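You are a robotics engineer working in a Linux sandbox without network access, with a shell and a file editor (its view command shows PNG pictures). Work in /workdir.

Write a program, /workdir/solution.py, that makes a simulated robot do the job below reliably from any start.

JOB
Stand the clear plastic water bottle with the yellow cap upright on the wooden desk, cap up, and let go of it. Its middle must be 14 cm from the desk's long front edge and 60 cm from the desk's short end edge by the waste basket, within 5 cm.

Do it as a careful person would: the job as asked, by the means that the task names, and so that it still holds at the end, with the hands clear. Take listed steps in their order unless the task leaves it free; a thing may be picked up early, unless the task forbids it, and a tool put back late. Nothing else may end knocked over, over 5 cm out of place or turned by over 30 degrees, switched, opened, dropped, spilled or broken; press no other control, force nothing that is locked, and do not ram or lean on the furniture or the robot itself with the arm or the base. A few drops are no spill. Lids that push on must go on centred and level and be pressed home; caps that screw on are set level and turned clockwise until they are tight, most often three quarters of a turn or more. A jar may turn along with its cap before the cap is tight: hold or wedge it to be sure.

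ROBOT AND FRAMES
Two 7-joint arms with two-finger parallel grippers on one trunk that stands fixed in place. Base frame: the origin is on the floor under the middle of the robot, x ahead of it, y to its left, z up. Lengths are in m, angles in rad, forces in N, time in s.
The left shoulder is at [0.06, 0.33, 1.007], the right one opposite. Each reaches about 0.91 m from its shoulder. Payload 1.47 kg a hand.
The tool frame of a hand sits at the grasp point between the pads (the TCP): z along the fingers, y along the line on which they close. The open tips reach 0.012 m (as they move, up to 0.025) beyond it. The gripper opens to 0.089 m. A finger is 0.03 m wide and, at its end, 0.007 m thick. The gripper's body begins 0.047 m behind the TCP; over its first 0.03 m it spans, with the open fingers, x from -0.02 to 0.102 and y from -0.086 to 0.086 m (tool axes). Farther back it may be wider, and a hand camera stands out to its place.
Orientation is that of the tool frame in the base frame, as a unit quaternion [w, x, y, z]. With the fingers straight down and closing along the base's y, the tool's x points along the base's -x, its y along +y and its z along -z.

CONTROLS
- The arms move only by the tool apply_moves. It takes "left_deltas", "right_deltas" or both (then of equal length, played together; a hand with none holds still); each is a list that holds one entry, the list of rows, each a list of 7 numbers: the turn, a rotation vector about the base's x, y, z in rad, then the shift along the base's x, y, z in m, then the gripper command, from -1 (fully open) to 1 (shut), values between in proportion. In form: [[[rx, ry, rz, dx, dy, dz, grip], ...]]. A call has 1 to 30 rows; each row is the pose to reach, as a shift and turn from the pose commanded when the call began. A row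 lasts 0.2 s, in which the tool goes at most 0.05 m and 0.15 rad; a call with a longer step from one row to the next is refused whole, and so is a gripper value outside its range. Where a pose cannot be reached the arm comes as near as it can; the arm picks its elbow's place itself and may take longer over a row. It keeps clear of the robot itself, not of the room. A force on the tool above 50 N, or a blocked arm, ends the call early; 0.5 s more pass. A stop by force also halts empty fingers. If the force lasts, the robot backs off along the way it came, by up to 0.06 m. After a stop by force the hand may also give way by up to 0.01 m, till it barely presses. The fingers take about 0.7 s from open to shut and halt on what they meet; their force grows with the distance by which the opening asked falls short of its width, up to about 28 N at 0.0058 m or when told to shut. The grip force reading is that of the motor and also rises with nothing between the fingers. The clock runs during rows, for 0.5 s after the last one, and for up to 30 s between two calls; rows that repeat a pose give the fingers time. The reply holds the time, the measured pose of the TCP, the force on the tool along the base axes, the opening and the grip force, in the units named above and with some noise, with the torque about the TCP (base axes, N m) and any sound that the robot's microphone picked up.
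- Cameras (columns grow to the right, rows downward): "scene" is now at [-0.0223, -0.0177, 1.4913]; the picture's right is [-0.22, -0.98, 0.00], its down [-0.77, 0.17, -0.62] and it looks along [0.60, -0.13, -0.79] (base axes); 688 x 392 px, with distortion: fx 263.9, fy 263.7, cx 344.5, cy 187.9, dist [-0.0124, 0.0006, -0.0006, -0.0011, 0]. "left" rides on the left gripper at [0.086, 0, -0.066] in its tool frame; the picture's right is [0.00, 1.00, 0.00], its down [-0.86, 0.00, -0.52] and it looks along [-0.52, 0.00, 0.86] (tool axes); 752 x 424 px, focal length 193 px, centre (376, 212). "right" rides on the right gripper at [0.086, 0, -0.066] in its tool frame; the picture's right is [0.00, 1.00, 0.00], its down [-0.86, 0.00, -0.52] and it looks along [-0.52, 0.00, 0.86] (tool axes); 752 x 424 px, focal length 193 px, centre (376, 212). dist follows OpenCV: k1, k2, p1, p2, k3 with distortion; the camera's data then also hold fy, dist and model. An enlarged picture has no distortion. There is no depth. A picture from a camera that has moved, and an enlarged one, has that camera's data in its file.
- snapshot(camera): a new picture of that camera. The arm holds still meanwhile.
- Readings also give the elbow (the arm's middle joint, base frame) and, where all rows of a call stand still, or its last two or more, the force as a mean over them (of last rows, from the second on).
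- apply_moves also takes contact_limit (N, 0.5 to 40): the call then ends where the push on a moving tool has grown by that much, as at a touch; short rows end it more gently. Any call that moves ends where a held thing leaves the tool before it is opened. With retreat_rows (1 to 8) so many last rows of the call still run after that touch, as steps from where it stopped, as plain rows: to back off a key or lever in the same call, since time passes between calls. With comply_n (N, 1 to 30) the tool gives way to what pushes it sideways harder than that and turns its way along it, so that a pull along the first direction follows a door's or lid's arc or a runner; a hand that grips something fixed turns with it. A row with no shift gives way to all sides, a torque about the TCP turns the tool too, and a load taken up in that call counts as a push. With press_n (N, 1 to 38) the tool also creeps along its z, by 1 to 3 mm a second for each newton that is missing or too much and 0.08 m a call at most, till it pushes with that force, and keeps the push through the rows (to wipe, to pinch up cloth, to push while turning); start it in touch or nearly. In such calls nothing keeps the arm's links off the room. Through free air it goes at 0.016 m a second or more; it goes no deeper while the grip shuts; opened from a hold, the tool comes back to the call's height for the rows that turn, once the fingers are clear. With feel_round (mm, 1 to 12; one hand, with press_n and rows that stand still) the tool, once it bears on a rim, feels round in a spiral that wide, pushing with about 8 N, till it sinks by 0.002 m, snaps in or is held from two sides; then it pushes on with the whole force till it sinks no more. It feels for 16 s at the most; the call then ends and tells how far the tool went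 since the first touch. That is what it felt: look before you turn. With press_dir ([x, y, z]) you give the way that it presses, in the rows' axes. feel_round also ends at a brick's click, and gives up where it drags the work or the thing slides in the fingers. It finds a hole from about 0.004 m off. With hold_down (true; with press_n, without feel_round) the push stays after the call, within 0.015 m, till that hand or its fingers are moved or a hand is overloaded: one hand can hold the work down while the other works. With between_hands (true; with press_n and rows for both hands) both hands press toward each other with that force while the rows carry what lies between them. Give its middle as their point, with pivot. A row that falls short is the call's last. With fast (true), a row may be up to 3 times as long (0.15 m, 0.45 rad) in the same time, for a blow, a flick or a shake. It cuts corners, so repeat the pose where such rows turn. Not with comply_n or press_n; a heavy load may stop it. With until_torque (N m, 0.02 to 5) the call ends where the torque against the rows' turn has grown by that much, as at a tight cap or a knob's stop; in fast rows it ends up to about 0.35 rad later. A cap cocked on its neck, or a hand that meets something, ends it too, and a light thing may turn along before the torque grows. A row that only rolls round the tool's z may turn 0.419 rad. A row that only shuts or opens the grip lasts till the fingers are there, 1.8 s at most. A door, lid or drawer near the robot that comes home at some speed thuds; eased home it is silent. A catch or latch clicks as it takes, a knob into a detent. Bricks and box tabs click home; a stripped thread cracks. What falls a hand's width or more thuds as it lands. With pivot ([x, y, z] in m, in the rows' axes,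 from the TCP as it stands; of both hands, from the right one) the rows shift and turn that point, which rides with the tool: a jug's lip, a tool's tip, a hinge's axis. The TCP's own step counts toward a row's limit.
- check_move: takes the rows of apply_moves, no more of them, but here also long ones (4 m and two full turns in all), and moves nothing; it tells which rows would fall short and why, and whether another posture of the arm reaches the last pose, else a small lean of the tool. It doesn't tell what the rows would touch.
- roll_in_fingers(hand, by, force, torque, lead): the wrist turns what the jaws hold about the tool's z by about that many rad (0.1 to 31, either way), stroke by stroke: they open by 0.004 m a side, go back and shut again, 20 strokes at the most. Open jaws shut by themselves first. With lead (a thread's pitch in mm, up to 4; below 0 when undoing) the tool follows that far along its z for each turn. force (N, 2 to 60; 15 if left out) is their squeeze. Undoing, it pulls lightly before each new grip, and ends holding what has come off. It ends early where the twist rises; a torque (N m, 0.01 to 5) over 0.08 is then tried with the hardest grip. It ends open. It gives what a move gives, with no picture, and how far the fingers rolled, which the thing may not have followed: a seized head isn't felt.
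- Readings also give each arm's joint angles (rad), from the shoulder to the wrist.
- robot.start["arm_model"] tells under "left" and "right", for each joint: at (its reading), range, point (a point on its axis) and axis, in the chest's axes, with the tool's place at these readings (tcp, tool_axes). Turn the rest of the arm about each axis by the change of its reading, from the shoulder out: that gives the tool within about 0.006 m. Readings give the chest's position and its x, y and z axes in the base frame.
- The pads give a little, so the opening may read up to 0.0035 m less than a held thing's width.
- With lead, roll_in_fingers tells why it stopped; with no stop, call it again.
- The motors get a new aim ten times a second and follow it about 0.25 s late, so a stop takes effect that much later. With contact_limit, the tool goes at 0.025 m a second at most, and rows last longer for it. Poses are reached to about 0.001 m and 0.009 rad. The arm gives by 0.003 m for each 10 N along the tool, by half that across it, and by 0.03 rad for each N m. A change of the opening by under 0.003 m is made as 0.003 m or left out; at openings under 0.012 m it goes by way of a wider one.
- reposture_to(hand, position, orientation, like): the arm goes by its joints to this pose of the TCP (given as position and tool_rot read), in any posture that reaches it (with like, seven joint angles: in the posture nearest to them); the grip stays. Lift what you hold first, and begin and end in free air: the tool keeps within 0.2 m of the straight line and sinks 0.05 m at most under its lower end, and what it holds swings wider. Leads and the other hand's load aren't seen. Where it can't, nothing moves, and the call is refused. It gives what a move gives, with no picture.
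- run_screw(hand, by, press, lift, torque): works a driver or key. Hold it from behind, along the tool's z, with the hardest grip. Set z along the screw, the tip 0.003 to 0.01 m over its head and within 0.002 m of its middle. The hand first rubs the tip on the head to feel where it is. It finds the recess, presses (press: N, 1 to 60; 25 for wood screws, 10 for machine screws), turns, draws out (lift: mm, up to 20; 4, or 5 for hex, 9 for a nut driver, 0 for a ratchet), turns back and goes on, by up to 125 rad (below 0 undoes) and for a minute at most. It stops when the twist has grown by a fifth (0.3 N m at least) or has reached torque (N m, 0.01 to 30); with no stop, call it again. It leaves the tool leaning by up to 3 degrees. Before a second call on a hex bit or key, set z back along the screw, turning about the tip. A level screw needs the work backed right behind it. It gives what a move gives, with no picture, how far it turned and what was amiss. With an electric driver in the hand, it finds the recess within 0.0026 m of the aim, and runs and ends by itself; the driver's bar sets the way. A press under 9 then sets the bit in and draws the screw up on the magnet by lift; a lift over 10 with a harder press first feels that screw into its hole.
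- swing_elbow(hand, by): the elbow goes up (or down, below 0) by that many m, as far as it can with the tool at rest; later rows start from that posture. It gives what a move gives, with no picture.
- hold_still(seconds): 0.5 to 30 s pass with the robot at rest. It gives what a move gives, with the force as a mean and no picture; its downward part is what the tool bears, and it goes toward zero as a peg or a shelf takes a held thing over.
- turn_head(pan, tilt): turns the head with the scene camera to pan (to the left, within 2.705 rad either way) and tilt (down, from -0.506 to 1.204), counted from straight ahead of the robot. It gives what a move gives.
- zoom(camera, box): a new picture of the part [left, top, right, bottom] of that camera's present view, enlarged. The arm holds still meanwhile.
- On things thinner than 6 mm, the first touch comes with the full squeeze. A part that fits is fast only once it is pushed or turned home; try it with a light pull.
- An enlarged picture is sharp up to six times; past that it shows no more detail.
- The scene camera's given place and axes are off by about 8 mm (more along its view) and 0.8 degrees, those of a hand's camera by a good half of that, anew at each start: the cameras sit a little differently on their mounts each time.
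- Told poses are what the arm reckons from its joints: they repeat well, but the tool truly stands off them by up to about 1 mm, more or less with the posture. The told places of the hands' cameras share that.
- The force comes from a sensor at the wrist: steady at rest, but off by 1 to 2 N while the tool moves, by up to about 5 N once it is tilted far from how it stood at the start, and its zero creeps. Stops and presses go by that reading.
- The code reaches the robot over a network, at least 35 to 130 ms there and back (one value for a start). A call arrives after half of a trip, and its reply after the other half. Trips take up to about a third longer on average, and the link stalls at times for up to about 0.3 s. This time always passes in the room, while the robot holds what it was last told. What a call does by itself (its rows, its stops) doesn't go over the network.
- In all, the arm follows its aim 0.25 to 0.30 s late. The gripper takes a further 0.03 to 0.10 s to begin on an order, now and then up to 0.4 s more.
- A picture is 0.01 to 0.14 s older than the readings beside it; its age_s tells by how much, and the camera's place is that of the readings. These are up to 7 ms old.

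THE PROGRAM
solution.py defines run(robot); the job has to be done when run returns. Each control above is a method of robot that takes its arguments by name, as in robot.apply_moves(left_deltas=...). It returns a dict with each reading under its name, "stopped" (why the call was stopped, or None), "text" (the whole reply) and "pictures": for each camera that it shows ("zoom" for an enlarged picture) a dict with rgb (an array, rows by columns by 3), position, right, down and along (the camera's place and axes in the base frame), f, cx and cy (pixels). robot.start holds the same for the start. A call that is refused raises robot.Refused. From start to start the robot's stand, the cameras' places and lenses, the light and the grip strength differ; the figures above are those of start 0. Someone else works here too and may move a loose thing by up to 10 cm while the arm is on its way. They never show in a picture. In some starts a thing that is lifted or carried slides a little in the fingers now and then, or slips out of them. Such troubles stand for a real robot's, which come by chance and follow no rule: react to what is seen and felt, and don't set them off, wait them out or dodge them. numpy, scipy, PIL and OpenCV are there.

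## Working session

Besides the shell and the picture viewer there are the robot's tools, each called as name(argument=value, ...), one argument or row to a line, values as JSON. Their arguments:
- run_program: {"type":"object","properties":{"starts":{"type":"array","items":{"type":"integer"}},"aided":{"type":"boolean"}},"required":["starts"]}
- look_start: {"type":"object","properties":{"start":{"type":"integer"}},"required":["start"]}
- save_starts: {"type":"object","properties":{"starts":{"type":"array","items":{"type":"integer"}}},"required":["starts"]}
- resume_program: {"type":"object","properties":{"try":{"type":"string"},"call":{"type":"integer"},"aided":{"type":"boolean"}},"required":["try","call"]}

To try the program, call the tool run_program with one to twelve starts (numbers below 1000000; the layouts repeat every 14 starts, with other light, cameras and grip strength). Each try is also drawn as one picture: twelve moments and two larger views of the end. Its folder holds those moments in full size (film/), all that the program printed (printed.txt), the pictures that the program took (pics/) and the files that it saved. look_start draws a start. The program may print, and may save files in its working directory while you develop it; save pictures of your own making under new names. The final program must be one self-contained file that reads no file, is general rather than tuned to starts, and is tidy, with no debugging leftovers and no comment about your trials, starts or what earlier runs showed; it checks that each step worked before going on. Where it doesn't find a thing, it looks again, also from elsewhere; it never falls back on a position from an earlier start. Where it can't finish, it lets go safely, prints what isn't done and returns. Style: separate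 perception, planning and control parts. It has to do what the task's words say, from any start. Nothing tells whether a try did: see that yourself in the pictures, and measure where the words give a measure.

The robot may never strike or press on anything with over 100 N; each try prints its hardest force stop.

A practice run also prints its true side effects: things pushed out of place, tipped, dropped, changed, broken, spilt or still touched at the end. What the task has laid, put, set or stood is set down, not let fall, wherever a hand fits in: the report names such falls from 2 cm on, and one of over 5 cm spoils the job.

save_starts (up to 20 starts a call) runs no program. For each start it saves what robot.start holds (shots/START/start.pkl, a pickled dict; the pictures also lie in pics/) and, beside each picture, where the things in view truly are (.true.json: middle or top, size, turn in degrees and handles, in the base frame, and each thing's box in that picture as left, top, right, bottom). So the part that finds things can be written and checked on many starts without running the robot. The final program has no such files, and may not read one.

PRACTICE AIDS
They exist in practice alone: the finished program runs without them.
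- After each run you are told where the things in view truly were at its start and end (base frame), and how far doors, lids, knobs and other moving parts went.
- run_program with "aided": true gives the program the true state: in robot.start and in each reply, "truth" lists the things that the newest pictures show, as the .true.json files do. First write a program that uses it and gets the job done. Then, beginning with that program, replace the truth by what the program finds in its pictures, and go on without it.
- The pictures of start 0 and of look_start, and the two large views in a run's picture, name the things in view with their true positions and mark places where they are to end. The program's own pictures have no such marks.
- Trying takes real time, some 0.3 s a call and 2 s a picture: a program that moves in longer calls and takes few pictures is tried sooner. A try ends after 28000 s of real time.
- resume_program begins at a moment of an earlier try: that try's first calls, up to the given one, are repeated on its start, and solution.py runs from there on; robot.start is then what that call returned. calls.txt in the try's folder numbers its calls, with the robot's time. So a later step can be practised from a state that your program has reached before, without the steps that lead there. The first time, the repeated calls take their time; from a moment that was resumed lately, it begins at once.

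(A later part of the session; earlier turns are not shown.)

View /workdir/pics/m12.png

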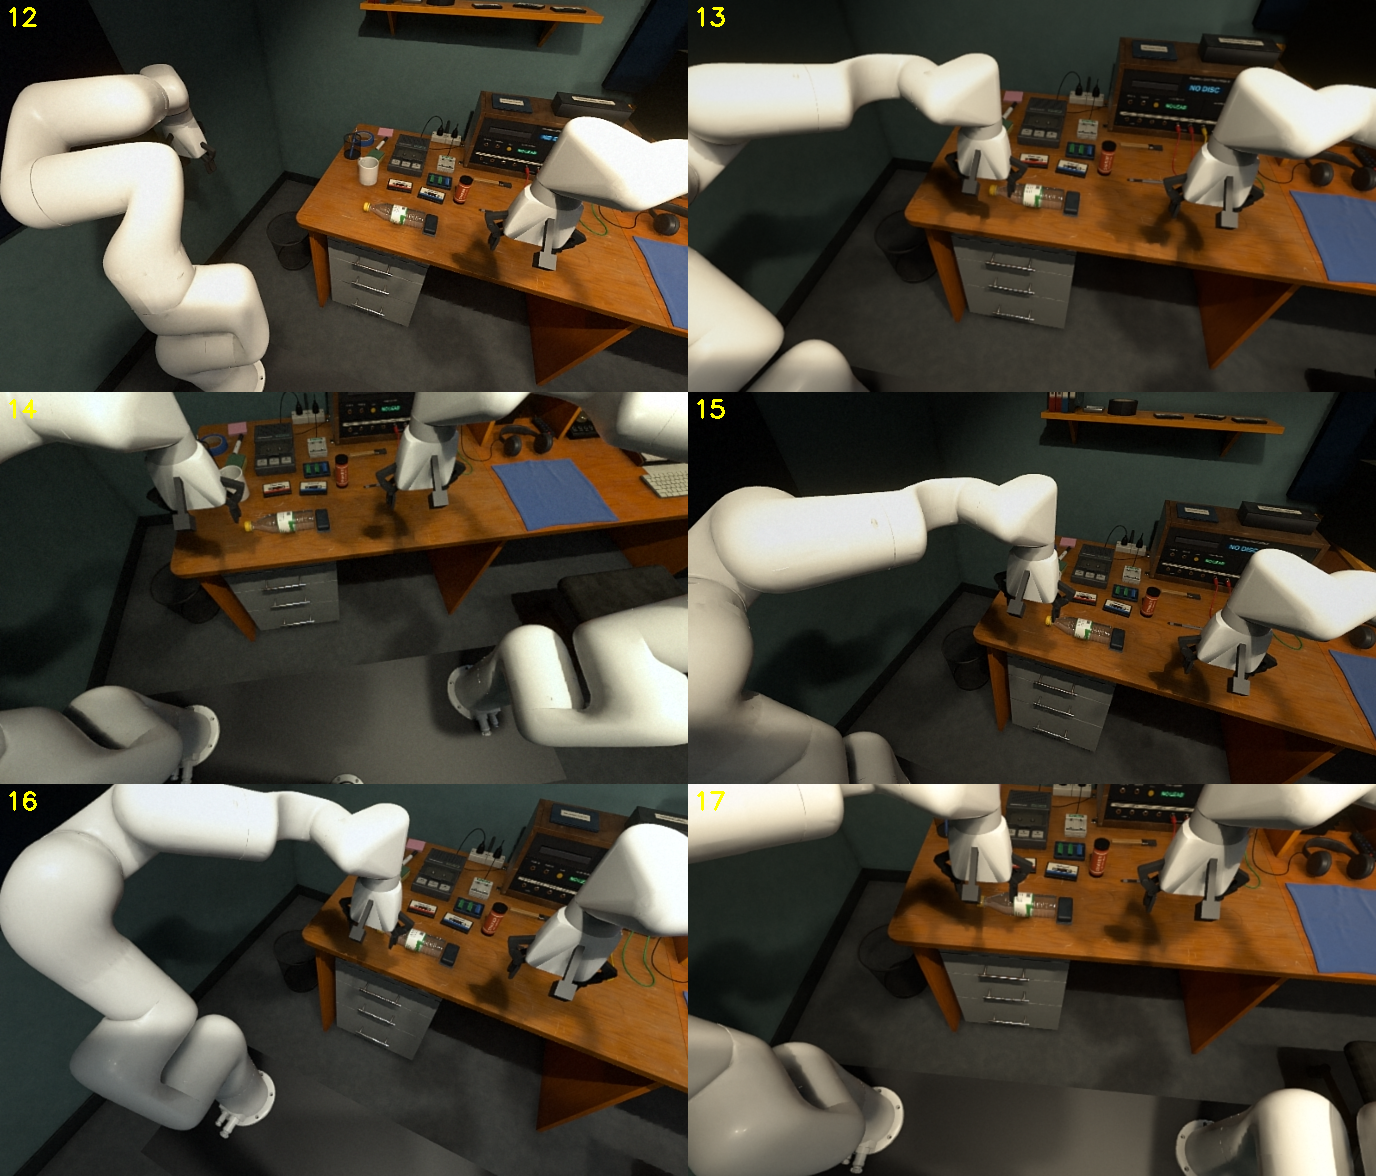

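```bash
mkdir -p /workdir/dev; cd /workdir/dev; cat > kin.py <<'E'
import numpy as np, pickle
from scipy.spatial.transform import Rotation as Rot
from scipy.optimize import least_squares
class Arm:
    def __init__(s,start,side):
        m=start['arm_model'][side]
        s.at=np.array(m['at']);s.rng=np.array(m['range']);s.pt=np.array(m['point']);s.ax=np.array(m['axis']);s.ax/=np.linalg.norm(s.ax,axis=1)[:,None]
        s.tcp=np.array(m['tcp']);s.R=Rot.from_matrix(np.array(m['tool_axes']).T).as_matrix()
        s.c=np.array(start['chest position']);s.C=np.array(start['chest axes']).T
    def fk(s,q):
        R=np.eye(3);t=np.zeros(3);pts=[];axs=[]
        for i in range(7):
            pts.append(R@s.pt[i]+t);axs.append(R@s.ax[i])
            Ri=Rot.from_rotvec(s.ax[i]*(q[i]-s.at[i])).as_matrix()
            t=t+R@(s.pt[i]-Ri@s.pt[i]);R=R@Ri
        return s.c+s.C@(R@s.tcp+t), s.C@R@s.R, s.c+np.array(pts)@s.C.T, np.array(axs)@s.C.T
    def ik(s,p,R,q0):
        def f(q):
            a,b,_,_=s.fk(q)
            return np.r_[(a-p)*10,Rot.from_matrix(b@R.T).as_rotvec()*3,(q-q0)*0.003]
        r=least_squares(f,np.clip(q0,s.rng[:,0]+.01,s.rng[:,1]-.01),bounds=(s.rng[:,0],s.rng[:,1]))
        return r.x,np.linalg.norm(r.fun[:6])
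def frame(x,z):
    x=np.array(x,float);z=np.array(z,float);z/=np.linalg.norm(z);x-=z*(x@z);x/=np.linalg.norm(x)
    return np.c_[x,np.cross(z,x),z]
if __name__=='__main__':
    np.set_printoptions(precision=3,suppress=True)
    d=pickle.load(open('../shots/0/start.pkl','rb'))
    for side in('left','right'):
        A=Arm(d,side)
        print(side,A.fk(np.zeros(7))[:3])
        for p in([.631,.1,.782],[.681,.1,.782],[.681,.15,.782],[.74,.1,.782],[.68,.0,.782],[.68,.25,.782],[.68,.1,.95]):
            for lean in (0,20):
                z=[np.sin(np.radians(lean)),0,-np.cos(np.radians(lean))]
                q0=np.array([.4,.3,0,1.5,0,1.2,2.0 if side=='left' else -1])
                q,e=A.ik(np.array(p),frame([0,1,0],z),q0);print(p,lean,q,round(e,3))
        for h in(-60,-40,-20,0,20,40):
            z=[np.cos(np.radians(h)),np.sin(np.radians(h)),0]
            q,e=A.ik(np.array([.69,-.15,.85]),frame([0,0,1],z),np.array([.6,.2,0,1.9,0,-.3,0]));print('place',h,q,round(e,3),A.fk(q)[2][[3,5]].ravel())
E
python3 kin.py
```

```text
left (array([-0.041,  0.33 ,  1.889]), array([[-1., -0., -0.],
       [ 0., -1., -0.],
       [-0., -0.,  1.]]), array([[ 0.06 ,  0.33 ,  1.007],
       [ 0.06 ,  0.33 ,  1.007],
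       [ 0.06 ,  0.33 ,  1.3  ],
       [ 0.112,  0.33 ,  1.3  ],
       [ 0.035,  0.33 ,  1.642],
       [ 0.035,  0.33 ,  1.642],
       [-0.041,  0.33 ,  1.739]]))
[0.631, 0.1, 0.782] 0 [ 0.38   0.708  0.004  1.579 -0.003  0.854  1.956] 0.0
[0.631, 0.1, 0.782] 20 [ 0.549  0.58  -0.159  1.941 -0.183  0.312  2.166] 0.0
[0.681, 0.1, 0.782] 0 [ 0.353  0.874  0.002  1.285 -0.002  0.982  1.926] 0.0
[0.681, 0.1, 0.782] 20 [ 0.479  0.7   -0.12   1.726 -0.144  0.4    2.094] 0.0
[0.681, 0.15, 0.782] 0 [ 0.285  0.814 -0.004  1.393  0.004  0.935  1.851] 0.0
[0.681, 0.15, 0.782] 20 [ 0.39   0.654 -0.105  1.812 -0.126  0.348  2.   ] 0.0
[0.74, 0.1, 0.782] 0 [ 0.325  1.205  0.002  0.685 -0.002  1.251  1.898] 0.0
[0.74, 0.1, 0.782] 20 [ 0.413  0.869 -0.088  1.419 -0.11   0.531  2.024] 0.0
[0.68, 0.0, 0.782] 0 [ 0.485  1.074  0.008  0.925 -0.007  1.143  2.063] 0.0
[0.68, 0.0, 0.782] 20 [ 0.621  0.832 -0.129  1.481 -0.164  0.539  2.248] 0.0
[0.68, 0.25, 0.782] 0 [ 0.145  0.74  -0.021  1.524  0.019  0.878  1.688] 0.0
[0.68, 0.25, 0.782] 20 [ 0.177  0.592 -0.048  1.925 -0.078  0.28   1.785] 0.0
[0.68, 0.1, 0.95] 0 [ 0.356  0.729 -0.001  1.047  0.001  1.366  1.926] 0.0
[0.68, 0.1, 0.95] 20 [ 0.435  0.439 -0.056  1.618 -0.153  0.767  2.052] 0.0
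place -60 [ 0.413  1.519  0.04   0.832 -0.819 -0.94   0.514] 0.0 [0.329 0.209 0.97  0.599 0.082 0.784]
place -40 [ 0.608  1.343  0.028  1.235 -0.099 -1.007  0.026] 0.0 [0.303 0.159 1.022 0.502 0.01  0.774]
place -20 [ 0.851  1.427 -0.058  1.042  0.613 -0.964 -0.316] 0.0 [ 0.258  0.108  0.997  0.45  -0.088  0.778]
place 0 [ 1.034  1.671 -0.413  0.485  1.569 -0.874 -0.861] 0.34 [ 0.225  0.094  0.93   0.424 -0.17   0.813]
place 20 [ 1.015  1.622 -0.193  0.47   1.568 -1.101 -1.014] 0.99 [ 0.221  0.089  0.941  0.412 -0.188  0.839]
place 40 [ 0.992  1.593 -0.051  0.463  1.569 -1.308 -1.075] 1.658 [ 0.222  0.087  0.948  0.41  -0.195  0.857]
right (array([-0.041, -0.33 ,  1.889]), array([[-1., -0.,  0.],
       [ 0., -1., -0.],
       [ 0., -0.,  1.]]), array([[ 0.06 , -0.33 ,  1.007],
       [ 0.06 , -0.33 ,  1.007],
       [ 0.06 , -0.33 ,  1.3  ],
       [ 0.112, -0.33 ,  1.3  ],
       [ 0.035, -0.33 ,  1.642],
       [ 0.035, -0.33 ,  1.642],
       [-0.041, -0.33 ,  1.739]]))
[0.631, 0.1, 0.782] 0 [ 0.635  1.175  0.027  0.74  -0.026  1.227 -0.917] 0.0
[0.631, 0.1, 0.782] 20 [ 0.772  0.894 -0.112  1.353 -0.231  0.644 -0.69 ] 0.0
[0.681, 0.1, 0.782] 0 [ 0.606  1.367 -0.001  0.4    0.001  1.324 -0.966] 0.241
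[0.681, 0.1, 0.782] 20 [ 0.709  1.062 -0.1    1.049 -0.184  0.766 -0.783] 0.0
[0.681, 0.15, 0.782] 0 [ 0.658  1.374 -0.001  0.4    0.001  1.27  -0.913] 0.47
[0.681, 0.15, 0.782] 20 [ 0.749  1.33  -0.118  0.552 -0.138  1.004 -0.776] 0.0
[0.74, 0.1, 0.782] 0 [ 0.564  1.379 -0.001  0.4    0.001  1.234 -1.007] 0.625
[0.74, 0.1, 0.782] 20 [ 0.655  1.422 -0.212  0.4    0.     1.021 -0.918] 0.108
[0.68, 0.0, 0.782] 0 [ 0.476  1.076  0.027  0.921 -0.026  1.145 -1.071] 0.0
[0.68, 0.0, 0.782] 20 [ 0.597  0.831 -0.099  1.477 -0.203  0.544 -0.871] 0.0
[0.68, 0.25, 0.782] 0 [ 0.752  1.39  -0.     0.4    0.     1.155 -0.819] 0.976
[0.68, 0.25, 0.782] 20 [ 0.859  1.434 -0.264  0.4    0.     0.976 -0.717] 0.548
[0.68, 0.1, 0.95] 0 [ 0.607  1.123 -0.001  0.4    0.001  1.527 -0.965] 0.426
[0.68, 0.1, 0.95] 20 [ 0.696  0.908 -0.068  0.839 -0.176  1.123 -0.855] 0.0
place -60 [ 0.659  1.633  0.032  0.46   1.571 -1.568 -1.046] 0.661 [ 0.287 -0.152  0.936  0.551  0.056  0.832]
place -40 [ 0.693  1.669 -0.07   0.464  1.536 -1.386 -0.999] 0.008 [ 0.283 -0.15   0.926  0.541  0.057  0.809]
place -20 [ 0.658  1.205 -0.056  1.537  1.039 -1.313 -0.313] 0.0 [ 0.293 -0.154  1.063  0.466 -0.044  0.778]
place 0 [ 0.556  1.095 -0.124  1.867  0.508 -1.358  0.009] 0.0 [ 0.305 -0.186  1.095  0.443 -0.151  0.774]
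place 20 [ 0.302  1.074 -0.084  1.919 -0.088 -1.428  0.087] 0.0 [ 0.331 -0.25   1.101  0.46  -0.241  0.774]
place 40 [ 0.08   1.126 -0.066  1.752 -0.657 -1.396  0.208] 0.0 [ 0.346 -0.311  1.086  0.511 -0.321  0.776]
```

```bash
cd /workdir; python3 - <<'E'
import cv2,numpy as np
a=cv2.imread('shots/6/pics/000_left.png');b=cv2.imread('shots/9/pics/000_left.png')
c=cv2.resize(b[180:300,250:470],None,fx=3.418,fy=3.533,interpolation=cv2.INTER_CUBIC)
c=cv2.resize(c,(752,424))
d=cv2.imread('shots/9/pics/000_right.png')
cv2.imwrite('pics/v.png',np.vstack([np.hstack([a,b]),np.hstack([c,d])]))
E
```

```text
(no output)
```

View /workdir/pics/v.png

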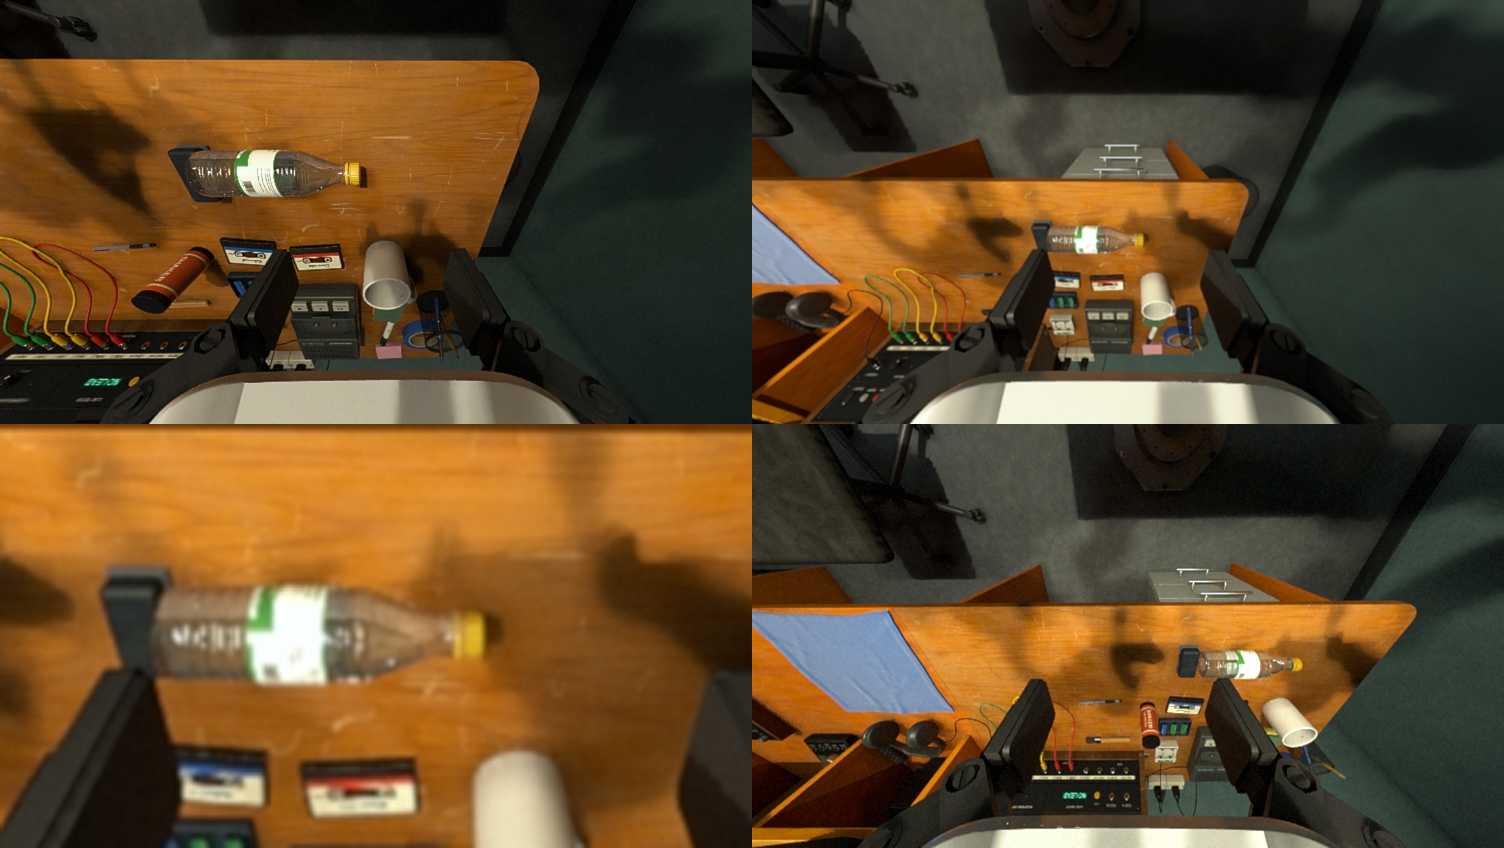

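```bash
cd /workdir; cat > solution.py <<'E'
import numpy as np
from scipy.spatial.transform import Rotation as Rot
np.set_printoptions(precision=3,suppress=True,linewidth=200)
def frame(x,z):
    x=np.array(x,float);z=np.array(z,float);z/=np.linalg.norm(z);x-=z*(x@z);x/=np.linalg.norm(x)
    return np.c_[x,np.cross(z,x),z]
class C:
    def __init__(s,robot):
        s.r=robot;s.st=robot.start;s.grip={'left':-1,'right':-1};s.truth={};s.note(s.st)
    def note(s,rep):
        if 'left_position' in rep: s.st=rep
        t=rep.get('truth')
        if t:
            for th in (t['things'] if isinstance(t,dict) else t): s.truth[th['name']]=th
        return rep
    def pose(s,h):
        w,x,y,z=s.st[h+'_tool_rot'];return np.array(s.st[h+'_position']),Rot.from_quat([x,y,z,w]).as_matrix()
    def rows(s,h,p,R,v=.03,w=.1):
        p0,R0=s.pose(h);rv=Rot.from_matrix(R@R0.T).as_rotvec();d=p-p0
        n=int(max(1,np.ceil(max(np.linalg.norm(d)/v,np.linalg.norm(rv)/w))))
        return [[*(rv*k/n),*(d*k/n),s.grip[h]] for k in range(1,n+1)]
    def move(s,h,p,R,v=.03,w=.1,**kw):
        while True:
            rows=s.rows(h,p,R,v,w)
            rep=s.note(s.r.apply_moves(**{h+'_deltas':[rows[:30]]},**kw))
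            if len(rows)<=30 or rep['stopped']: break
        s.show(h,'move');return rep
    def show(s,h,tag):
        st=s.st;print(tag,h,st['time_s'],st['stopped'],st[h+'_position'],'F',st[h+'_force'],'M',st[h+'_moment'],'w',st[h+'_width'],st[h+'_grip_force'],'q',st[h+'_joint angles'],list(st.get('pictures',{})))
    def setgrip(s,h,g):
        s.grip[h]=g;s.note(s.r.apply_moves(**{h+'_deltas':[[[0]*6+[g]]*3]}));s.show(h,'grip')
    def snap(s,c):
        rep=s.note(s.r.snapshot(camera=c));print('   ',c,s.truth['water bottle']['centre'],s.truth['water bottle']['yaw'],s.truth['water bottle']['tilt'],s.truth.get('lid',{}).get('centre'));return rep
def run(robot):
    c=C(robot);print(type(robot.start['truth']))
    b=c.truth['water bottle'];top=np.array(c.truth['side desk front']['top'])
    goal=top+[0,-.02,0]
    ctr=np.array(b['centre']);u=np.array([0,1.,0]);al=np.radians(25)
    c.move('right',np.array([.40,-.42,1.0]),c.pose('right')[1])
    c.move('left',np.array([.5,.2,1.05]),c.pose('left')[1])
    print(c.snap('scene')['text'])
    c.snap('left')
    c.note(robot.zoom(camera='left',box=[226,130,526,300]))
    Z=np.array([0,0,1.])
    z=-Z*np.cos(al)-u*np.sin(al);R=frame(-u,z)
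    g=ctr+Z*.004
    rows=c.rows('left',g+Z*.15,R,v=1,w=1)
    rep=robot.check_move(left_deltas=[rows]);print(rep)
    c.move('left',g+Z*.15,R);c.snap('left');c.snap('scene')
    ctr=np.array(c.truth['water bottle']['centre']);g=ctr+Z*.004
    c.move('left',g+Z*.07,R);c.snap('left');c.snap('scene')
    ctr=np.array(c.truth['water bottle']['centre']);g=ctr+Z*.004
    c.move('left',g,R,v=.015);c.snap('left')
    c.note(robot.hold_still(seconds=.5));c.show('left','still')
    c.setgrip('left',1);print(c.st['text']);c.snap('left')
    c.move('left',g+Z*.04,R,v=.01);c.note(robot.hold_still(seconds=.5));c.show('left','still');c.snap('left')
    c.move('left',g+Z*.14,R,v=.02);c.snap('left')
    hd=np.radians(-55);h=np.array([np.cos(hd),np.sin(hd),0])
    R2=frame(-Z,h*np.cos(al)-Z*np.sin(al))
    p2=goal+Z*.17
    print(robot.check_move(left_deltas=[c.rows('left',p2,R2,v=1,w=1)])['text'])
    c.move('left',p2,R2);c.note(robot.hold_still(seconds=.5));c.show('left','still');c.snap('left');c.snap('scene');c.snap('right')
    print(c.move('left',goal+Z*.09,R2,v=.004,contact_limit=3)['text']);c.note(robot.hold_still(seconds=.5));c.show('left','still');c.snap('left');c.snap('scene')
    c.setgrip('left',-1)
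    p,_=c.pose('left');c.move('left',p-R2[:,2]*.1,R2,v=.02);c.snap('left');c.snap('scene');c.snap('right')
E
```

```text
(no output)
```

run_program(
  starts=[0],
  aided=true,
)

```text
start 0: the program ran to its end; ended at 36 s after 37 calls; force stops 0; side effects: none; picture: runs/002_start0/film.png
truly, at the start (base frame, m): water bottle middle [0.631, 0.106, 0.782], turned -180.0 degrees; side desk front top [0.64, -0.13, 0.75], turned -90.0 degrees; lid middle [0.631, 0.209, 0.782], turned -180.0 degrees; screen cleaning pad middle [0.64, -0.027, 0.764], turned 0.0 degrees; touch stylus middle [0.79, -0.251, 0.754], turned -85.0 degrees; percussion shaker middle [0.815, -0.115, 0.805], turned -90.0 degrees; cassette middle [0.805, -0.01, 0.755], turned -96.0 degrees
truly, at the end (base frame, m): water bottle middle [0.641, -0.153, 0.856], turned 109.0 degrees; side desk front top [0.64, -0.13, 0.75], turned -90.0 degrees; lid middle [0.641, -0.153, 0.96], turned 109.0 degrees; screen cleaning pad middle [0.64, -0.027, 0.764], turned 0.0 degrees; percussion shaker middle [0.815, -0.115, 0.805], turned -90.0 degrees; cassette middle [0.805, -0.01, 0.755], turned -96.0 degrees; touch stylus middle [0.79, -0.251, 0.754], turned -85.0 degrees; cassette middle [0.82, 0.12, 0.755], turned -86.0 degrees; rechargeable battery middle [0.9, -0.061, 0.761], turned 0.0 degrees; rechargeable battery middle [0.9, -0.032, 0.761], turned 0.0 degrees; battery tray middle [0.9, -0.03, 0.758], turned -90.0 degrees; rechargeable battery middle [0.9, 0.0, 0.761], turned 0.0 degrees; tape stop key middle [0.922, 0.076, 0.795], slid to -0.0 (shut 0.0, open 0.004); tape play key middle [0.922, 0.12, 0.795], slid to -0.0 (shut 0.0, open 0.004); mug middle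 [0.825, 0.27, 0.797], turned 50.0 degrees; tape rewind key middle [0.922, 0.164, 0.795], slid to -0.0 (shut 0.0, open 0.004)
truly, parts that move: tape play key slides from 0 (shut) to 4 (open) mm: -0 at the start, -0 to -0 on the way, -0 at the end; tape stop key slides from 0 (shut) to 4 (open) mm: -0 at the start, -0 to -0 on the way, -0 at the end; tape rewind key slides from 0 (shut) to 4 (open) mm: -0 at the start, -0 to -0 on the way, -0 at the end; cassette lid turns from 0 (shut) to 100 (open) degrees: -0 at the start, -0 to -0 on the way, -0 at the end; top grey drawer unit drawer slides from 0 (shut) to 455 (open) mm: 0 at the start, 0 to 0 on the way, 0 at the end; second bay spring contact slides from 0 (shut) to 3 (open) mm: -0 at the start, -0 to -0 on the way, -0 at the end; first bay spring contact slides from 0 (shut) to 3 (open) mm: -0 at the start, -0 to -0 on the way, -0 at the end
 w 0.0589 27.3 q [0.276, 0.822, 0.318, 1.669, -0.759, -0.45, -2.855] []
still left 26.8 None [0.6404, -0.1497, 0.9195] F [0.1, 0.4, -5.2] M [-0.09, -0.04, 0.08] w 0.0589 27.0 q [0.276, 0.82, 0.319, 1.67, -0.757, -0.45, -2.855] []
    left [0.643, -0.153, 0.918] 109.0 1 [0.643, -0.154, 1.021]
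    scene [0.643, -0.153, 0.918] 109.0 1 [0.643, -0.154, 1.021]
    right [0.643, -0.153, 0.918] 109.0 1 [0.643, -0.154, 1.021]
move left 31.2 stopped in row 18 (left hand): the force on the tool changed by as much as was asked; the commanded pose now lies on the row's line, as far along as the tool got [0.6403, -0.1502, 0.8583] F [0.3, 0.0, -3.0] M [-0.05, -0.03, 0.07] w 0.0589 27.4 q [0.468, 0.944, 0.054, 1.597, -0.745, -0.609, -2.74] []
time_s: 31.2
left_position: [0.6403, -0.1502, 0.8583]
left_tool_rot: [0.477, 0.388, 0.748, -0.25]
left_force: [0.3, 0.0, -3.0]
left_moment: [-0.05, -0.03, 0.07]
left_width: 0.0589
left_grip_force: 27.4
left_joint angles: [0.468, 0.944, 0.054, 1.597, -0.745, -0.609, -2.74]
left_elbow: [0.298, 0.2072, 1.137]
right_position: [0.4006, -0.4196, 1.0001]
right_tool_rot: [0.0, 0.0, 1.0, 0.0]
right_force: [-0.2, 0.1, -0.2]
right_moment: [0.0, -0.02, 0.0]
right_width: 0.0888
right_grip_force: 0.0
right_joint angles: [0.918, -0.78, -0.902, 2.313, -0.593, 1.41, -2.848]
right_elbow: [-0.0181, -0.5001, 1.238]
left joints allow a turn about the tool's z of: [2.094, -6.283]
chest position: [-0.0002, -0.0001, 1.0069]
chest axes: [[1.0, 0.0, -0.0001], [0.0, 1.0, 0.0], [0.0001, 0.0, 1.0]]
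head pan, tilt: [-0.218, 0.906]
stopped in row 18 (left hand): the force on the tool changed by as much as was asked; the commanded pose now lies on the row's line, as far along as the tool got
still left 32.2 None [0.6393, -0.1503, 0.8585] F [0.6, 0.1, -4.1] M [-0.05, 0.0, 0.05] w 0.0589 27.7 q [0.471, 0.937, 0.049, 1.602, -0.742, -0.604, -2.742] []
    left [0.642, -0.154, 0.857] 109.0 0 [0.642, -0.154, 0.96]
    scene [0.642, -0.154, 0.857] 109.0 0 [0.642, -0.154, 0.96]
grip left 34.0 None [0.6403, -0.1499, 0.8581] F [0.6, 0.1, -0.5] M [-0.04, 0.02, 0.03] w 0.0888 0.0 q [0.473, 0.942, 0.047, 1.599, -0.74, -0.609, -2.745] []
move left 35.7 None [0.5881, -0.0756, 0.901] F [0.2, 0.1, -0.8] M [-0.07, -0.03, 0.09] w 0.0888 0.1 q [0.504, 0.646, -0.098, 2.012, -0.763, -0.773, -2.726] []
    left [0.641, -0.153, 0.856] 109.0 0 [0.641, -0.153, 0.96]
    scene [0.641, -0.153, 0.856] 109.0 0 [0.641, -0.153, 0.96]
    right [0.641, -0.153, 0.856] 109.0 0 [0.641, -0.153, 0.96]
```

```bash
cd /workdir; ls runs/002_start0 runs/002_start0/pics | tr '\n' ' '; cut -c1-330 runs/002_start0/printed.txt | grep -v '^right_\|^chest\|^head' | head -70; cat runs/002_start0/calls.txt | cut -c1-100 | head -8
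```

```text
runs/002_start0: calls.txt film film.png pics printed.txt solution.py  runs/002_start0/pics: 000_left.json 000_left.png 000_right.json 000_right.png 000_scene.json 000_scene.png 003_scene.json 003_scene.png 004_left.json 004_left.png 005_zoom.json 005_zoom.png 008_left.json 008_left.png 009_scene.json 009_scene.png 011_left.json 011_left.png 012_scene.json 012_scene.png 014_left.json 014_left.png 017_left.json 017_left.png 021_left.json 021_left.png 023_left.json 023_left.png 028_left.json 028_left.png 029_scene.json 029_scene.png 030_right.json 030_right.png 034_left.json 034_left.png 035_scene.json 035_scene.png 038_left.json 038_left.png 039_scene.json 039_scene.png 040_right.json 040_right.png <class 'list'>
move right 3.0 None [0.4003, -0.42, 1.0] F [0.1, 0.2, 0.1] M [-0.02, 0.01, 0.0] w 0.0888 0.0 q [0.918, -0.78, -0.902, 2.314, -0.593, 1.41, -2.848] []
move left 4.2 None [0.4999, 0.2002, 1.0502] F [-0.2, 0.1, -0.1] M [-0.01, -0.03, 0.0] w 0.0888 0.1 q [0.756, -0.079, -0.45, 1.881, -0.033, 1.333, -2.827] []
    scene [0.631, 0.106, 0.782] -180.0 90 [0.631, 0.209, 0.782]
taken
    left [0.631, 0.106, 0.782] -180.0 90 [0.631, 0.209, 0.782]
{'stopped': None, 'text': 'every row is in reach', 'every row is in reach': '', 'truth': [{'name': 'water bottle', 'centre': [0.631, 0.106, 0.782], 'size': [0.064, 0.064, 0.213], 'yaw': -180.0, 'tilt': 90, 'foot_top_z': [0.742, 0.822]}, {'name': 'side desk front', 'top': [0.64, -0.13, 0.75], 'size': [1.04, 0.24], 'yaw': -90.0}, 
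move left 8.6 None [0.6311, 0.1064, 0.9357] F [0.2, 0.4, -0.6] M [-0.09, 0.05, 0.04] w 0.0888 0.0 q [0.641, 0.483, -0.508, 1.602, 0.737, 1.138, -1.707] []
    left [0.631, 0.106, 0.782] -180.0 90 [0.631, 0.209, 0.782]
    scene [0.631, 0.106, 0.782] -180.0 90 [0.631, 0.209, 0.782]
move left 10.0 None [0.6309, 0.1057, 0.8564] F [0.0, 0.5, -0.2] M [-0.07, 0.01, 0.05] w 0.0888 0.0 q [0.632, 0.586, -0.475, 1.676, 0.84, 1.004, -1.824] []
    left [0.631, 0.106, 0.782] -180.0 90 [0.631, 0.209, 0.782]
    scene [0.631, 0.106, 0.782] -180.0 90 [0.631, 0.209, 0.782]
move left 11.8 None [0.6307, 0.1064, 0.7855] F [0.3, 0.4, -0.6] M [-0.09, 0.06, 0.04] w 0.0888 0.2 q [0.585, 0.7, -0.4, 1.689, 0.922, 0.895, -1.92] []
    left [0.631, 0.106, 0.782] -180.0 90 [0.631, 0.209, 0.782]
still left 12.9 None [0.6306, 0.1062, 0.7858] F [0.4, 0.4, -0.4] M [-0.08, 0.07, 0.03] w 0.0888 0.1 q [0.585, 0.7, -0.4, 1.689, 0.922, 0.895, -1.92] []
grip left 14.5 None [0.6309, 0.1063, 0.7858] F [0.6, 2.2, -0.3] M [-0.04, 0.04, 0.05] w 0.0589 27.9 q [0.585, 0.7, -0.4, 1.688, 0.92, 0.895, -1.918] []
time_s: 14.5
left_position: [0.6309, 0.1063, 0.7858]
left_tool_rot: [0.153, 0.691, -0.69, 0.153]
left_force: [0.6, 2.2, -0.3]
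left_mean force: [0.59, 1.13, -0.25]
left_moment: [-0.04, 0.04, 0.05]
left_width: 0.0589
left_grip_force: 27.9
left_joint angles: [0.585, 0.7, -0.4, 1.688, 0.92, 0.895, -1.918]
left_elbow: [0.2602, 0.2219, 1.1999]
left joints allow a turn about the tool's z of: [1.222, -5.061]
    left [0.631, 0.106, 0.781] 179.0 90 [0.63, 0.209, 0.78]
move left 16.2 None [0.6314, 0.1062, 0.8256] F [0.5, -0.2, -4.9] M [0.03, 0.09, 0.01] w 0.0589 27.5 q [0.621, 0.635, -0.454, 1.684, 0.878, 0.958, -1.866] []
still left 17.3 None [0.631, 0.106, 0.8259] F [0.4, 0.1, -4.6] M [0.03, 0.07, 0.02] w 0.0589 27.0 q [0.621, 0.635, -0.454, 1.686, 0.878, 0.958, -1.866] []
    left [0.631, 0.105, 0.821] 179.0 90 [0.631, 0.209, 0.821]
move left 19.4 None [0.6311, 0.1056, 0.926] F [-0.2, 0.5, -4.5] M [-0.04, -0.02, 0.07] w 0.0589 27.9 q [0.625, 0.492, -0.485, 1.613, 0.742, 1.119, -1.726] []
    left [0.631, 0.105, 0.921] 177.0 91 [0.632, 0.208, 0.92]
every row is in reach
move left 25.7 None [0.6403, -0.1501, 0.9194] F [0.4, 0.2, -5.3] M [-0.1, -0.02, 0.05] w 0.0589 27.3 q [0.276, 0.822, 0.318, 1.669, -0.759, -0.45, -2.855] []
still left 26.8 None [0.6404, -0.1497, 0.9195] F [0.1, 0.4, -5.2] M [-0.09, -0.04, 0.08] w 0.0589 27.0 q [0.276, 0.82, 0.319, 1.67, -0.757, -0.45, -2.855] []
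    left [0.643, -0.153, 0.918] 109.0 1 [0.643, -0.154, 1.021]
    scene [0.643, -0.153, 0.918] 109.0 1 [0.643, -0.154, 1.021]
    right [0.643, -0.153, 0.918] 109.0 1 [0.643, -0.154, 1.021]
move left 31.2 stopped in row 18 (left hand): the force on the tool changed by as much as was asked; the commanded pose now lies on the row's line, as far along as the tool got [0.6403, -0.1502, 0.8583] F [0.3, 0.0, -3.0] M [-0.05, -0.03, 0.07] w 0.0589 27.4 q [0.468, 0.944, 0.054, 1.597, -0.745, -0.609, -2.74] []
time_s: 31.2
left_position: [0.6403, -0.1502, 0.8583]
left_tool_rot: [0.477, 0.388, 0.748, -0.25]
left_force: [0.3, 0.0, -3.0]
left_moment: [-0.05, -0.03, 0.07]
left_width: 0.0589
left_grip_force: 27.4
left_joint angles: [0.468, 0.944, 0.054, 1.597, -0.745, -0.609, -2.74]
left_elbow: [0.298, 0.2072, 1.137]
left joints allow a turn about the tool's z of: [2.094, -6.283]
stopped in row 18 (left hand): the force on the tool changed by as much as was asked; the commanded pose now lies on the row's line, as far along as the tool got
still left 32.2 None [0.6393, -0.1503, 0.8585] F [0.6, 0.1, -4.1] M [-0.05, 0.0, 0.05] w 0.0589 27.7 q [0.471, 0.937, 0.049, 1.602, -0.742, -0.604, -2.742] []
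    left [0.642, -0.154, 0.857] 109.0 0 [0.642, -0.154, 0.96]
    scene [0.642, -0.154, 0.857] 109.0 0 [0.642, -0.154, 0.96]
grip left 34.0 None [0.6403, -0.1499, 0.8581] F [0.6, 0.1, -0.5] M [-0.04, 0.02, 0.03] w 0.0888 0.0 q [0.473, 0.942, 0.047, 1.599, -0.74, -0.609, -2.745] []
move left 35.7 None [0.5881, -0.0756, 0.901] F [0.2, 0.1, -0.8] M [-0.07, -0.03, 0.09] w 0.0888 0.1 q [0.504, 0.646, -0.098, 2.012, -0.763, -0.773, -2.726] []
    left [0.641, -0.153, 0.856] 109.0 0 [0.641, -0.153, 0.96]
    scene [0.641, -0.153, 0.856] 109.0 0 [0.641, -0.153, 0.96]
    right [0.641, -0.153, 0.856] 109.0 0 [0.641, -0.153, 0.96]
1 3.0 s apply_moves
2 4.2 s apply_moves
3 4.3 s snapshot
4 4.4 s snapshot
5 4.5 s zoom
6 4.6 s check_move
7 8.6 s apply_moves
8 8.7 s snapshot
```

View /workdir/runs/002_start0/film.png

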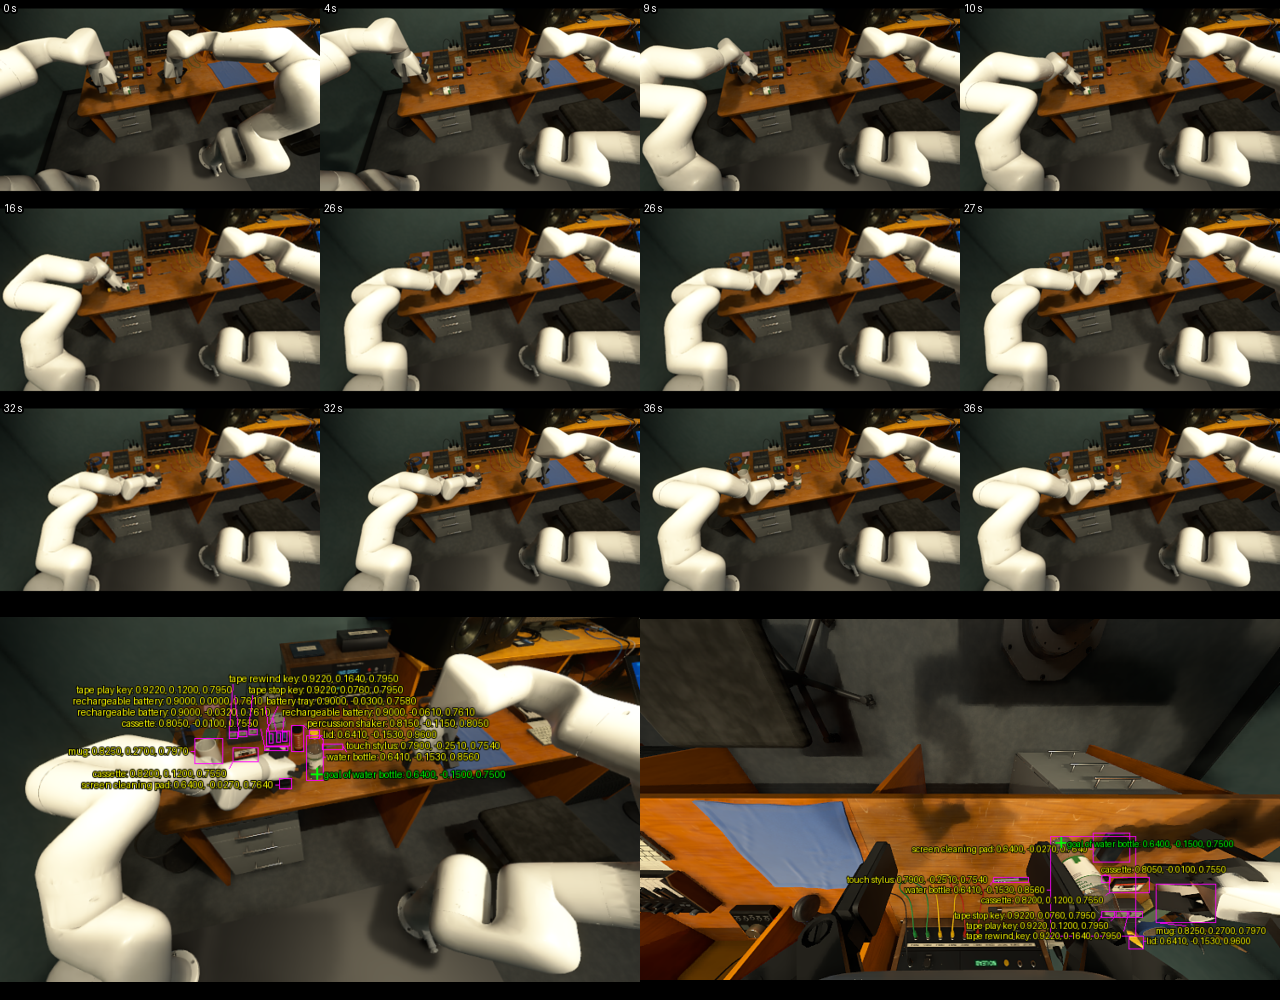

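```bash
cd /workdir; cat > dev/mont.py <<'E'
import sys,cv2,numpy as np
out=sys.argv[1];cols=int(sys.argv[2]);W=int(sys.argv[3]);H=int(W*424/752)
ims=[]
for f in sys.argv[4:]:
    im=cv2.imread(f);s=min(W/im.shape[1],H/im.shape[0]);im=cv2.resize(im,None,fx=s,fy=s,interpolation=cv2.INTER_AREA)
    c=np.zeros((H,W,3),np.uint8);c[:min(H,im.shape[0]),:min(W,im.shape[1])]=im[:H,:W]
    p=f.split('/');cv2.putText(c,(p[-3] if len(p)>2 else '')+' '+p[-1][:-4],(3,14),0,0.45,(255,255,0),1);ims.append(c)
while len(ims)%cols: ims.append(np.zeros((H,W,3),np.uint8))
cv2.imwrite(out,np.vstack([np.hstack(ims[i:i+cols]) for i in range(0,len(ims),cols)]))
E
P=runs/002_start0/pics; python3 dev/mont.py pics/v.png 2 700 $P/005_zoom.png $P/008_left.png $P/011_left.png $P/017_left.png $P/028_left.png $P/038_left.png; cat $P/005_zoom.json; python3 -c "
import cv2;print(cv2.imread('$P/005_zoom.png').shape)"
```

```text
{"position": [0.413, 0.1996, 1.116], "right": [0.0009, 1.0, -0.002], "down": [0.8555, 0.0003, 0.5177], "along": [0.5177, -0.0022, -0.8555], "f": 480.8, "cx": 376.0, "cy": 204.5, "age_s": 0.047}(424, 752, 3)
```

View /workdir/pics/v.png

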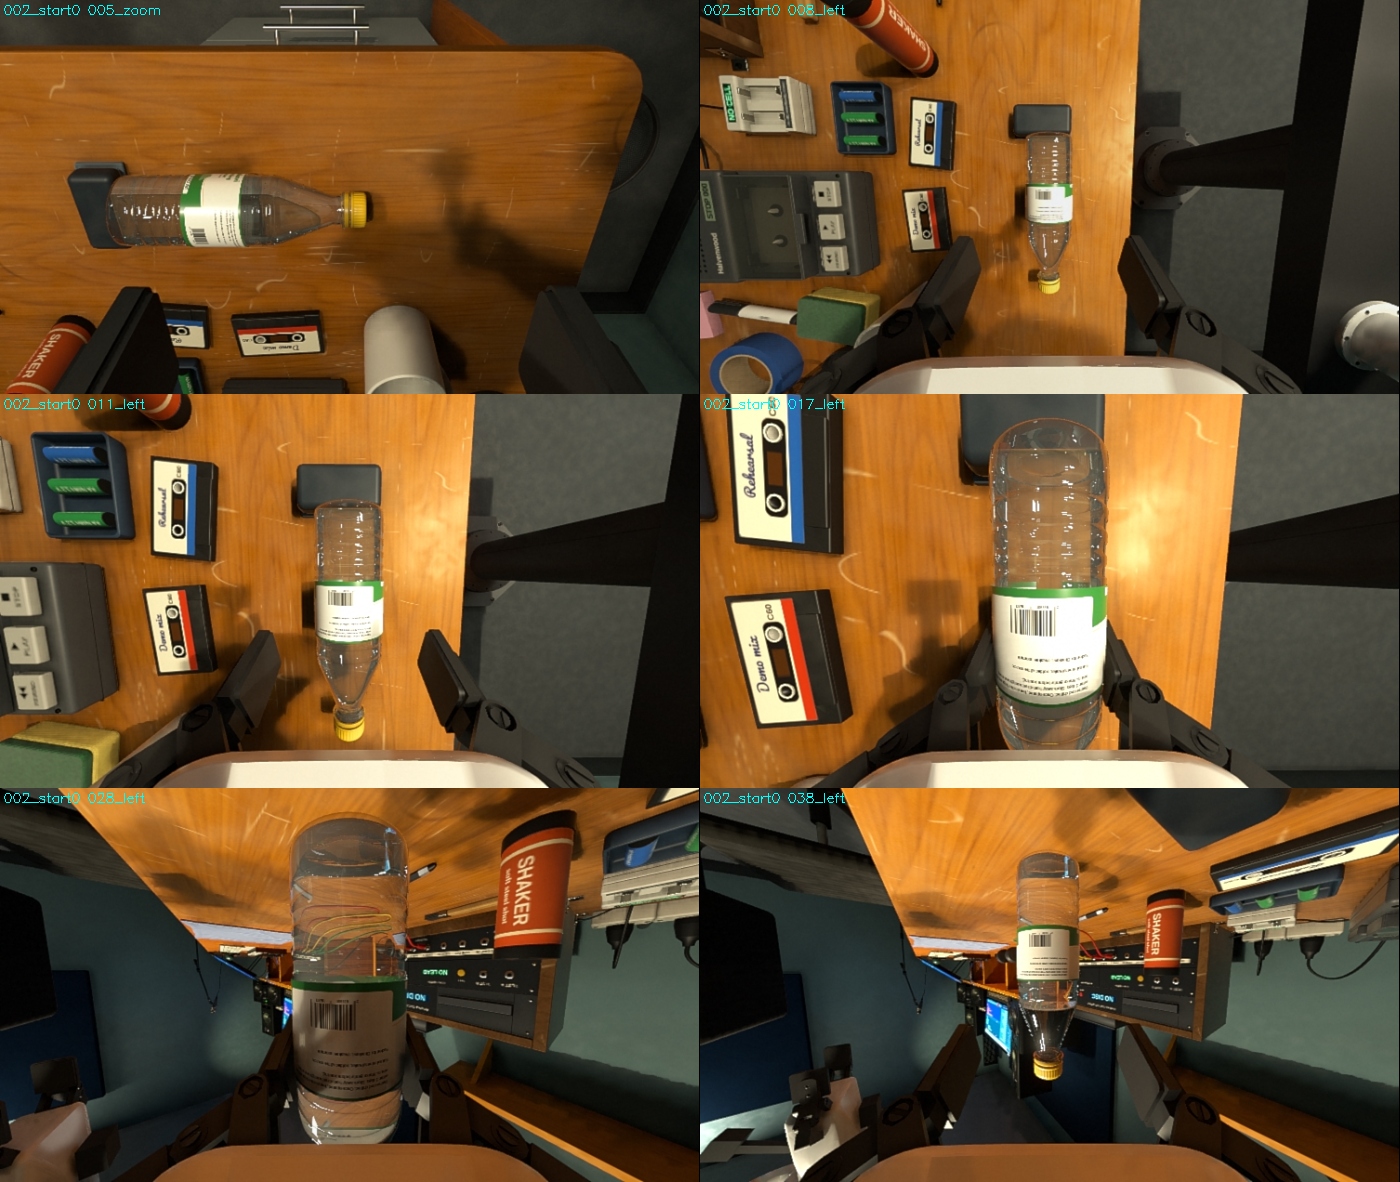

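```bash
cd /workdir; cat > solution.py <<'E'
import numpy as np, pickle
from scipy.spatial.transform import Rotation as Rot
def frame(x,z):
    x=np.array(x,float);z=np.array(z,float);z/=np.linalg.norm(z);x-=z*(x@z);x/=np.linalg.norm(x)
    return np.c_[x,np.cross(z,x),z]
Z=np.array([0,0,1.])
class C:
    def __init__(s,robot):
        s.r=robot;s.st=robot.start;s.grip={'left':-1,'right':-1};s.truth={};s.log=[];s.tag='';s.note('start',s.st)
    def note(s,name,rep):
        if 'left_position' in rep: s.st=rep
        now={th['name']:th for th in rep.get('truth') or []};s.truth.update(now)
        s.log.append(dict(name=name,tag=s.tag,rep={k:v for k,v in rep.items() if k not in('pictures','arm_model')},pics=list(rep.get('pictures',{})),pose={h:s.pose(h) for h in s.grip}))
        return rep
    def call(s,name,**kw): return s.note(name,getattr(s.r,name)(**kw))
    def pose(s,h):
        w,x,y,z=s.st[h+'_tool_rot'];return np.array(s.st[h+'_position']),Rot.from_quat([x,y,z,w]).as_matrix()
    def rows(s,h,p,R,v=.03,w=.1):
        p0,R0=s.pose(h);rv=Rot.from_matrix(R@R0.T).as_rotvec();d=p-p0
        n=int(max(1,np.ceil(max(np.linalg.norm(d)/v,np.linalg.norm(rv)/w))))
        return [[*(rv*k/n),*(d*k/n),s.grip[h]] for k in range(1,n+1)]
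    def move(s,h,p,R,v=.03,w=.1,n=30,**kw):
        for _ in range(12):
            rows=s.rows(h,p,R,v,w)
            rep=s.call('apply_moves',**{h+'_deltas':[rows[:n]]},**kw)
            if len(rows)<=n or rep['stopped']: break
        return rep
    def repost(s,h,p,R,like):
        x,y,z,w=Rot.from_matrix(R).as_quat()
        s.call('reposture_to',hand=h,position=list(map(float,p)),orientation=[w,x,y,z],like=like)
    def setgrip(s,h,g):
        s.grip[h]=g;s.call('apply_moves',**{h+'_deltas':[[[0]*6+[g]]*3]})
    def snap(s,c): return s.call('snapshot',camera=c)
    def bottle(s):
        ctr=np.array(s.truth['water bottle']['centre']);y=np.radians(s.truth['water bottle']['yaw'])
        u=np.array(s.truth['lid']['centre'])-ctr;return ctr,u/np.linalg.norm(u)
def run(robot):
    c=C(robot)
    try: job(c)
    finally: pickle.dump(c.log,open('log.pkl','wb'))
def job(c):
    top=np.array(c.truth['side desk front']['top']);goal=top+[0,-.02,0];al=np.radians(22)
    D=frame([-1,0,0],-Z)
    c.tag='survey'
    c.move('right',np.array([.36,-.45,1.05]),D)
    c.repost('left',[.38,.42,1.08],D,[0,-.3,0,2.1,0,1.4,-3.0]) if 0 else None
    S=frame([0,-1,0],-Z)
    c.repost('left',[.36,.36,1.08],S,[0,-.3,0,2.1,0,1.4,-1.6])
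    c.call('turn_head',pan=0.,tilt=.85);c.snap('scene');c.snap('left')
    R=frame([0,-1,0],[0,-.25,-1])
    c.move('left',top*[1,1,0]+[-.06,.44,1.05],R);c.snap('left')
    c.move('left',top*[1,1,0]+[-.06,.2,1.05],R);c.snap('left')
    def gp():
        ctr,u=c.bottle();u[2]=0;u/=np.linalg.norm(u)
        return ctr-u*.008+Z*.004,frame(-u,-Z*np.cos(al)-u*np.sin(al))
    for hgt in(.15,.07):
        c.tag='hover%g'%hgt
        g,R=gp();c.move('left',g+Z*hgt,R);c.snap('left')
    g2,_=gp()
    if np.linalg.norm(g2-g)>.005: g,R=gp();c.move('left',g+Z*.07,R);c.snap('left')
    c.tag='down';c.move('left',g,R,v=.015);c.snap('left')
    c.tag='grip';c.setgrip('left',1);c.snap('left')
    c.tag='lift';c.move('left',g+Z*.04,R,v=.01);c.snap('left')
    c.move('left',g+Z*.12,R,v=.02);c.snap('left')
    hd=np.radians(-55);h=np.array([np.cos(hd),np.sin(hd),0])
    R2=frame(-Z,h*np.cos(al)-Z*np.sin(al));p2=goal+Z*.15
    c.tag='carry';c.move('left',p2,R2,n=10);c.call('hold_still',seconds=.5);c.snap('left');c.snap('scene')
    c.tag='observe'
    o=np.array([-.78,-.62,0])
    c.move('right',goal+o*.26+Z*.24,frame(o,-Z*.9-o*.45));c.snap('right')
    if c.st['left_width']<.04:
        c.tag='lost';c.setgrip('left',-1);c.move('left',top*[1,1,0]+[-.06,.1,1.05],frame([0,-1,0],[0,-.25,-1]));c.snap('left');c.snap('scene');c.snap('right');return
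    c.tag='set';c.move('left',goal+Z*.06,R2,v=.004,contact_limit=4);c.call('hold_still',seconds=.5);c.snap('left');c.snap('right')
    c.tag='open';c.setgrip('left',-1)
    c.tag='back';p,_=c.pose('left');c.move('left',p-R2[:,2]*.12,R2,v=.02);c.snap('left');c.snap('scene');c.snap('right')
E
```

```text
(no output)
```

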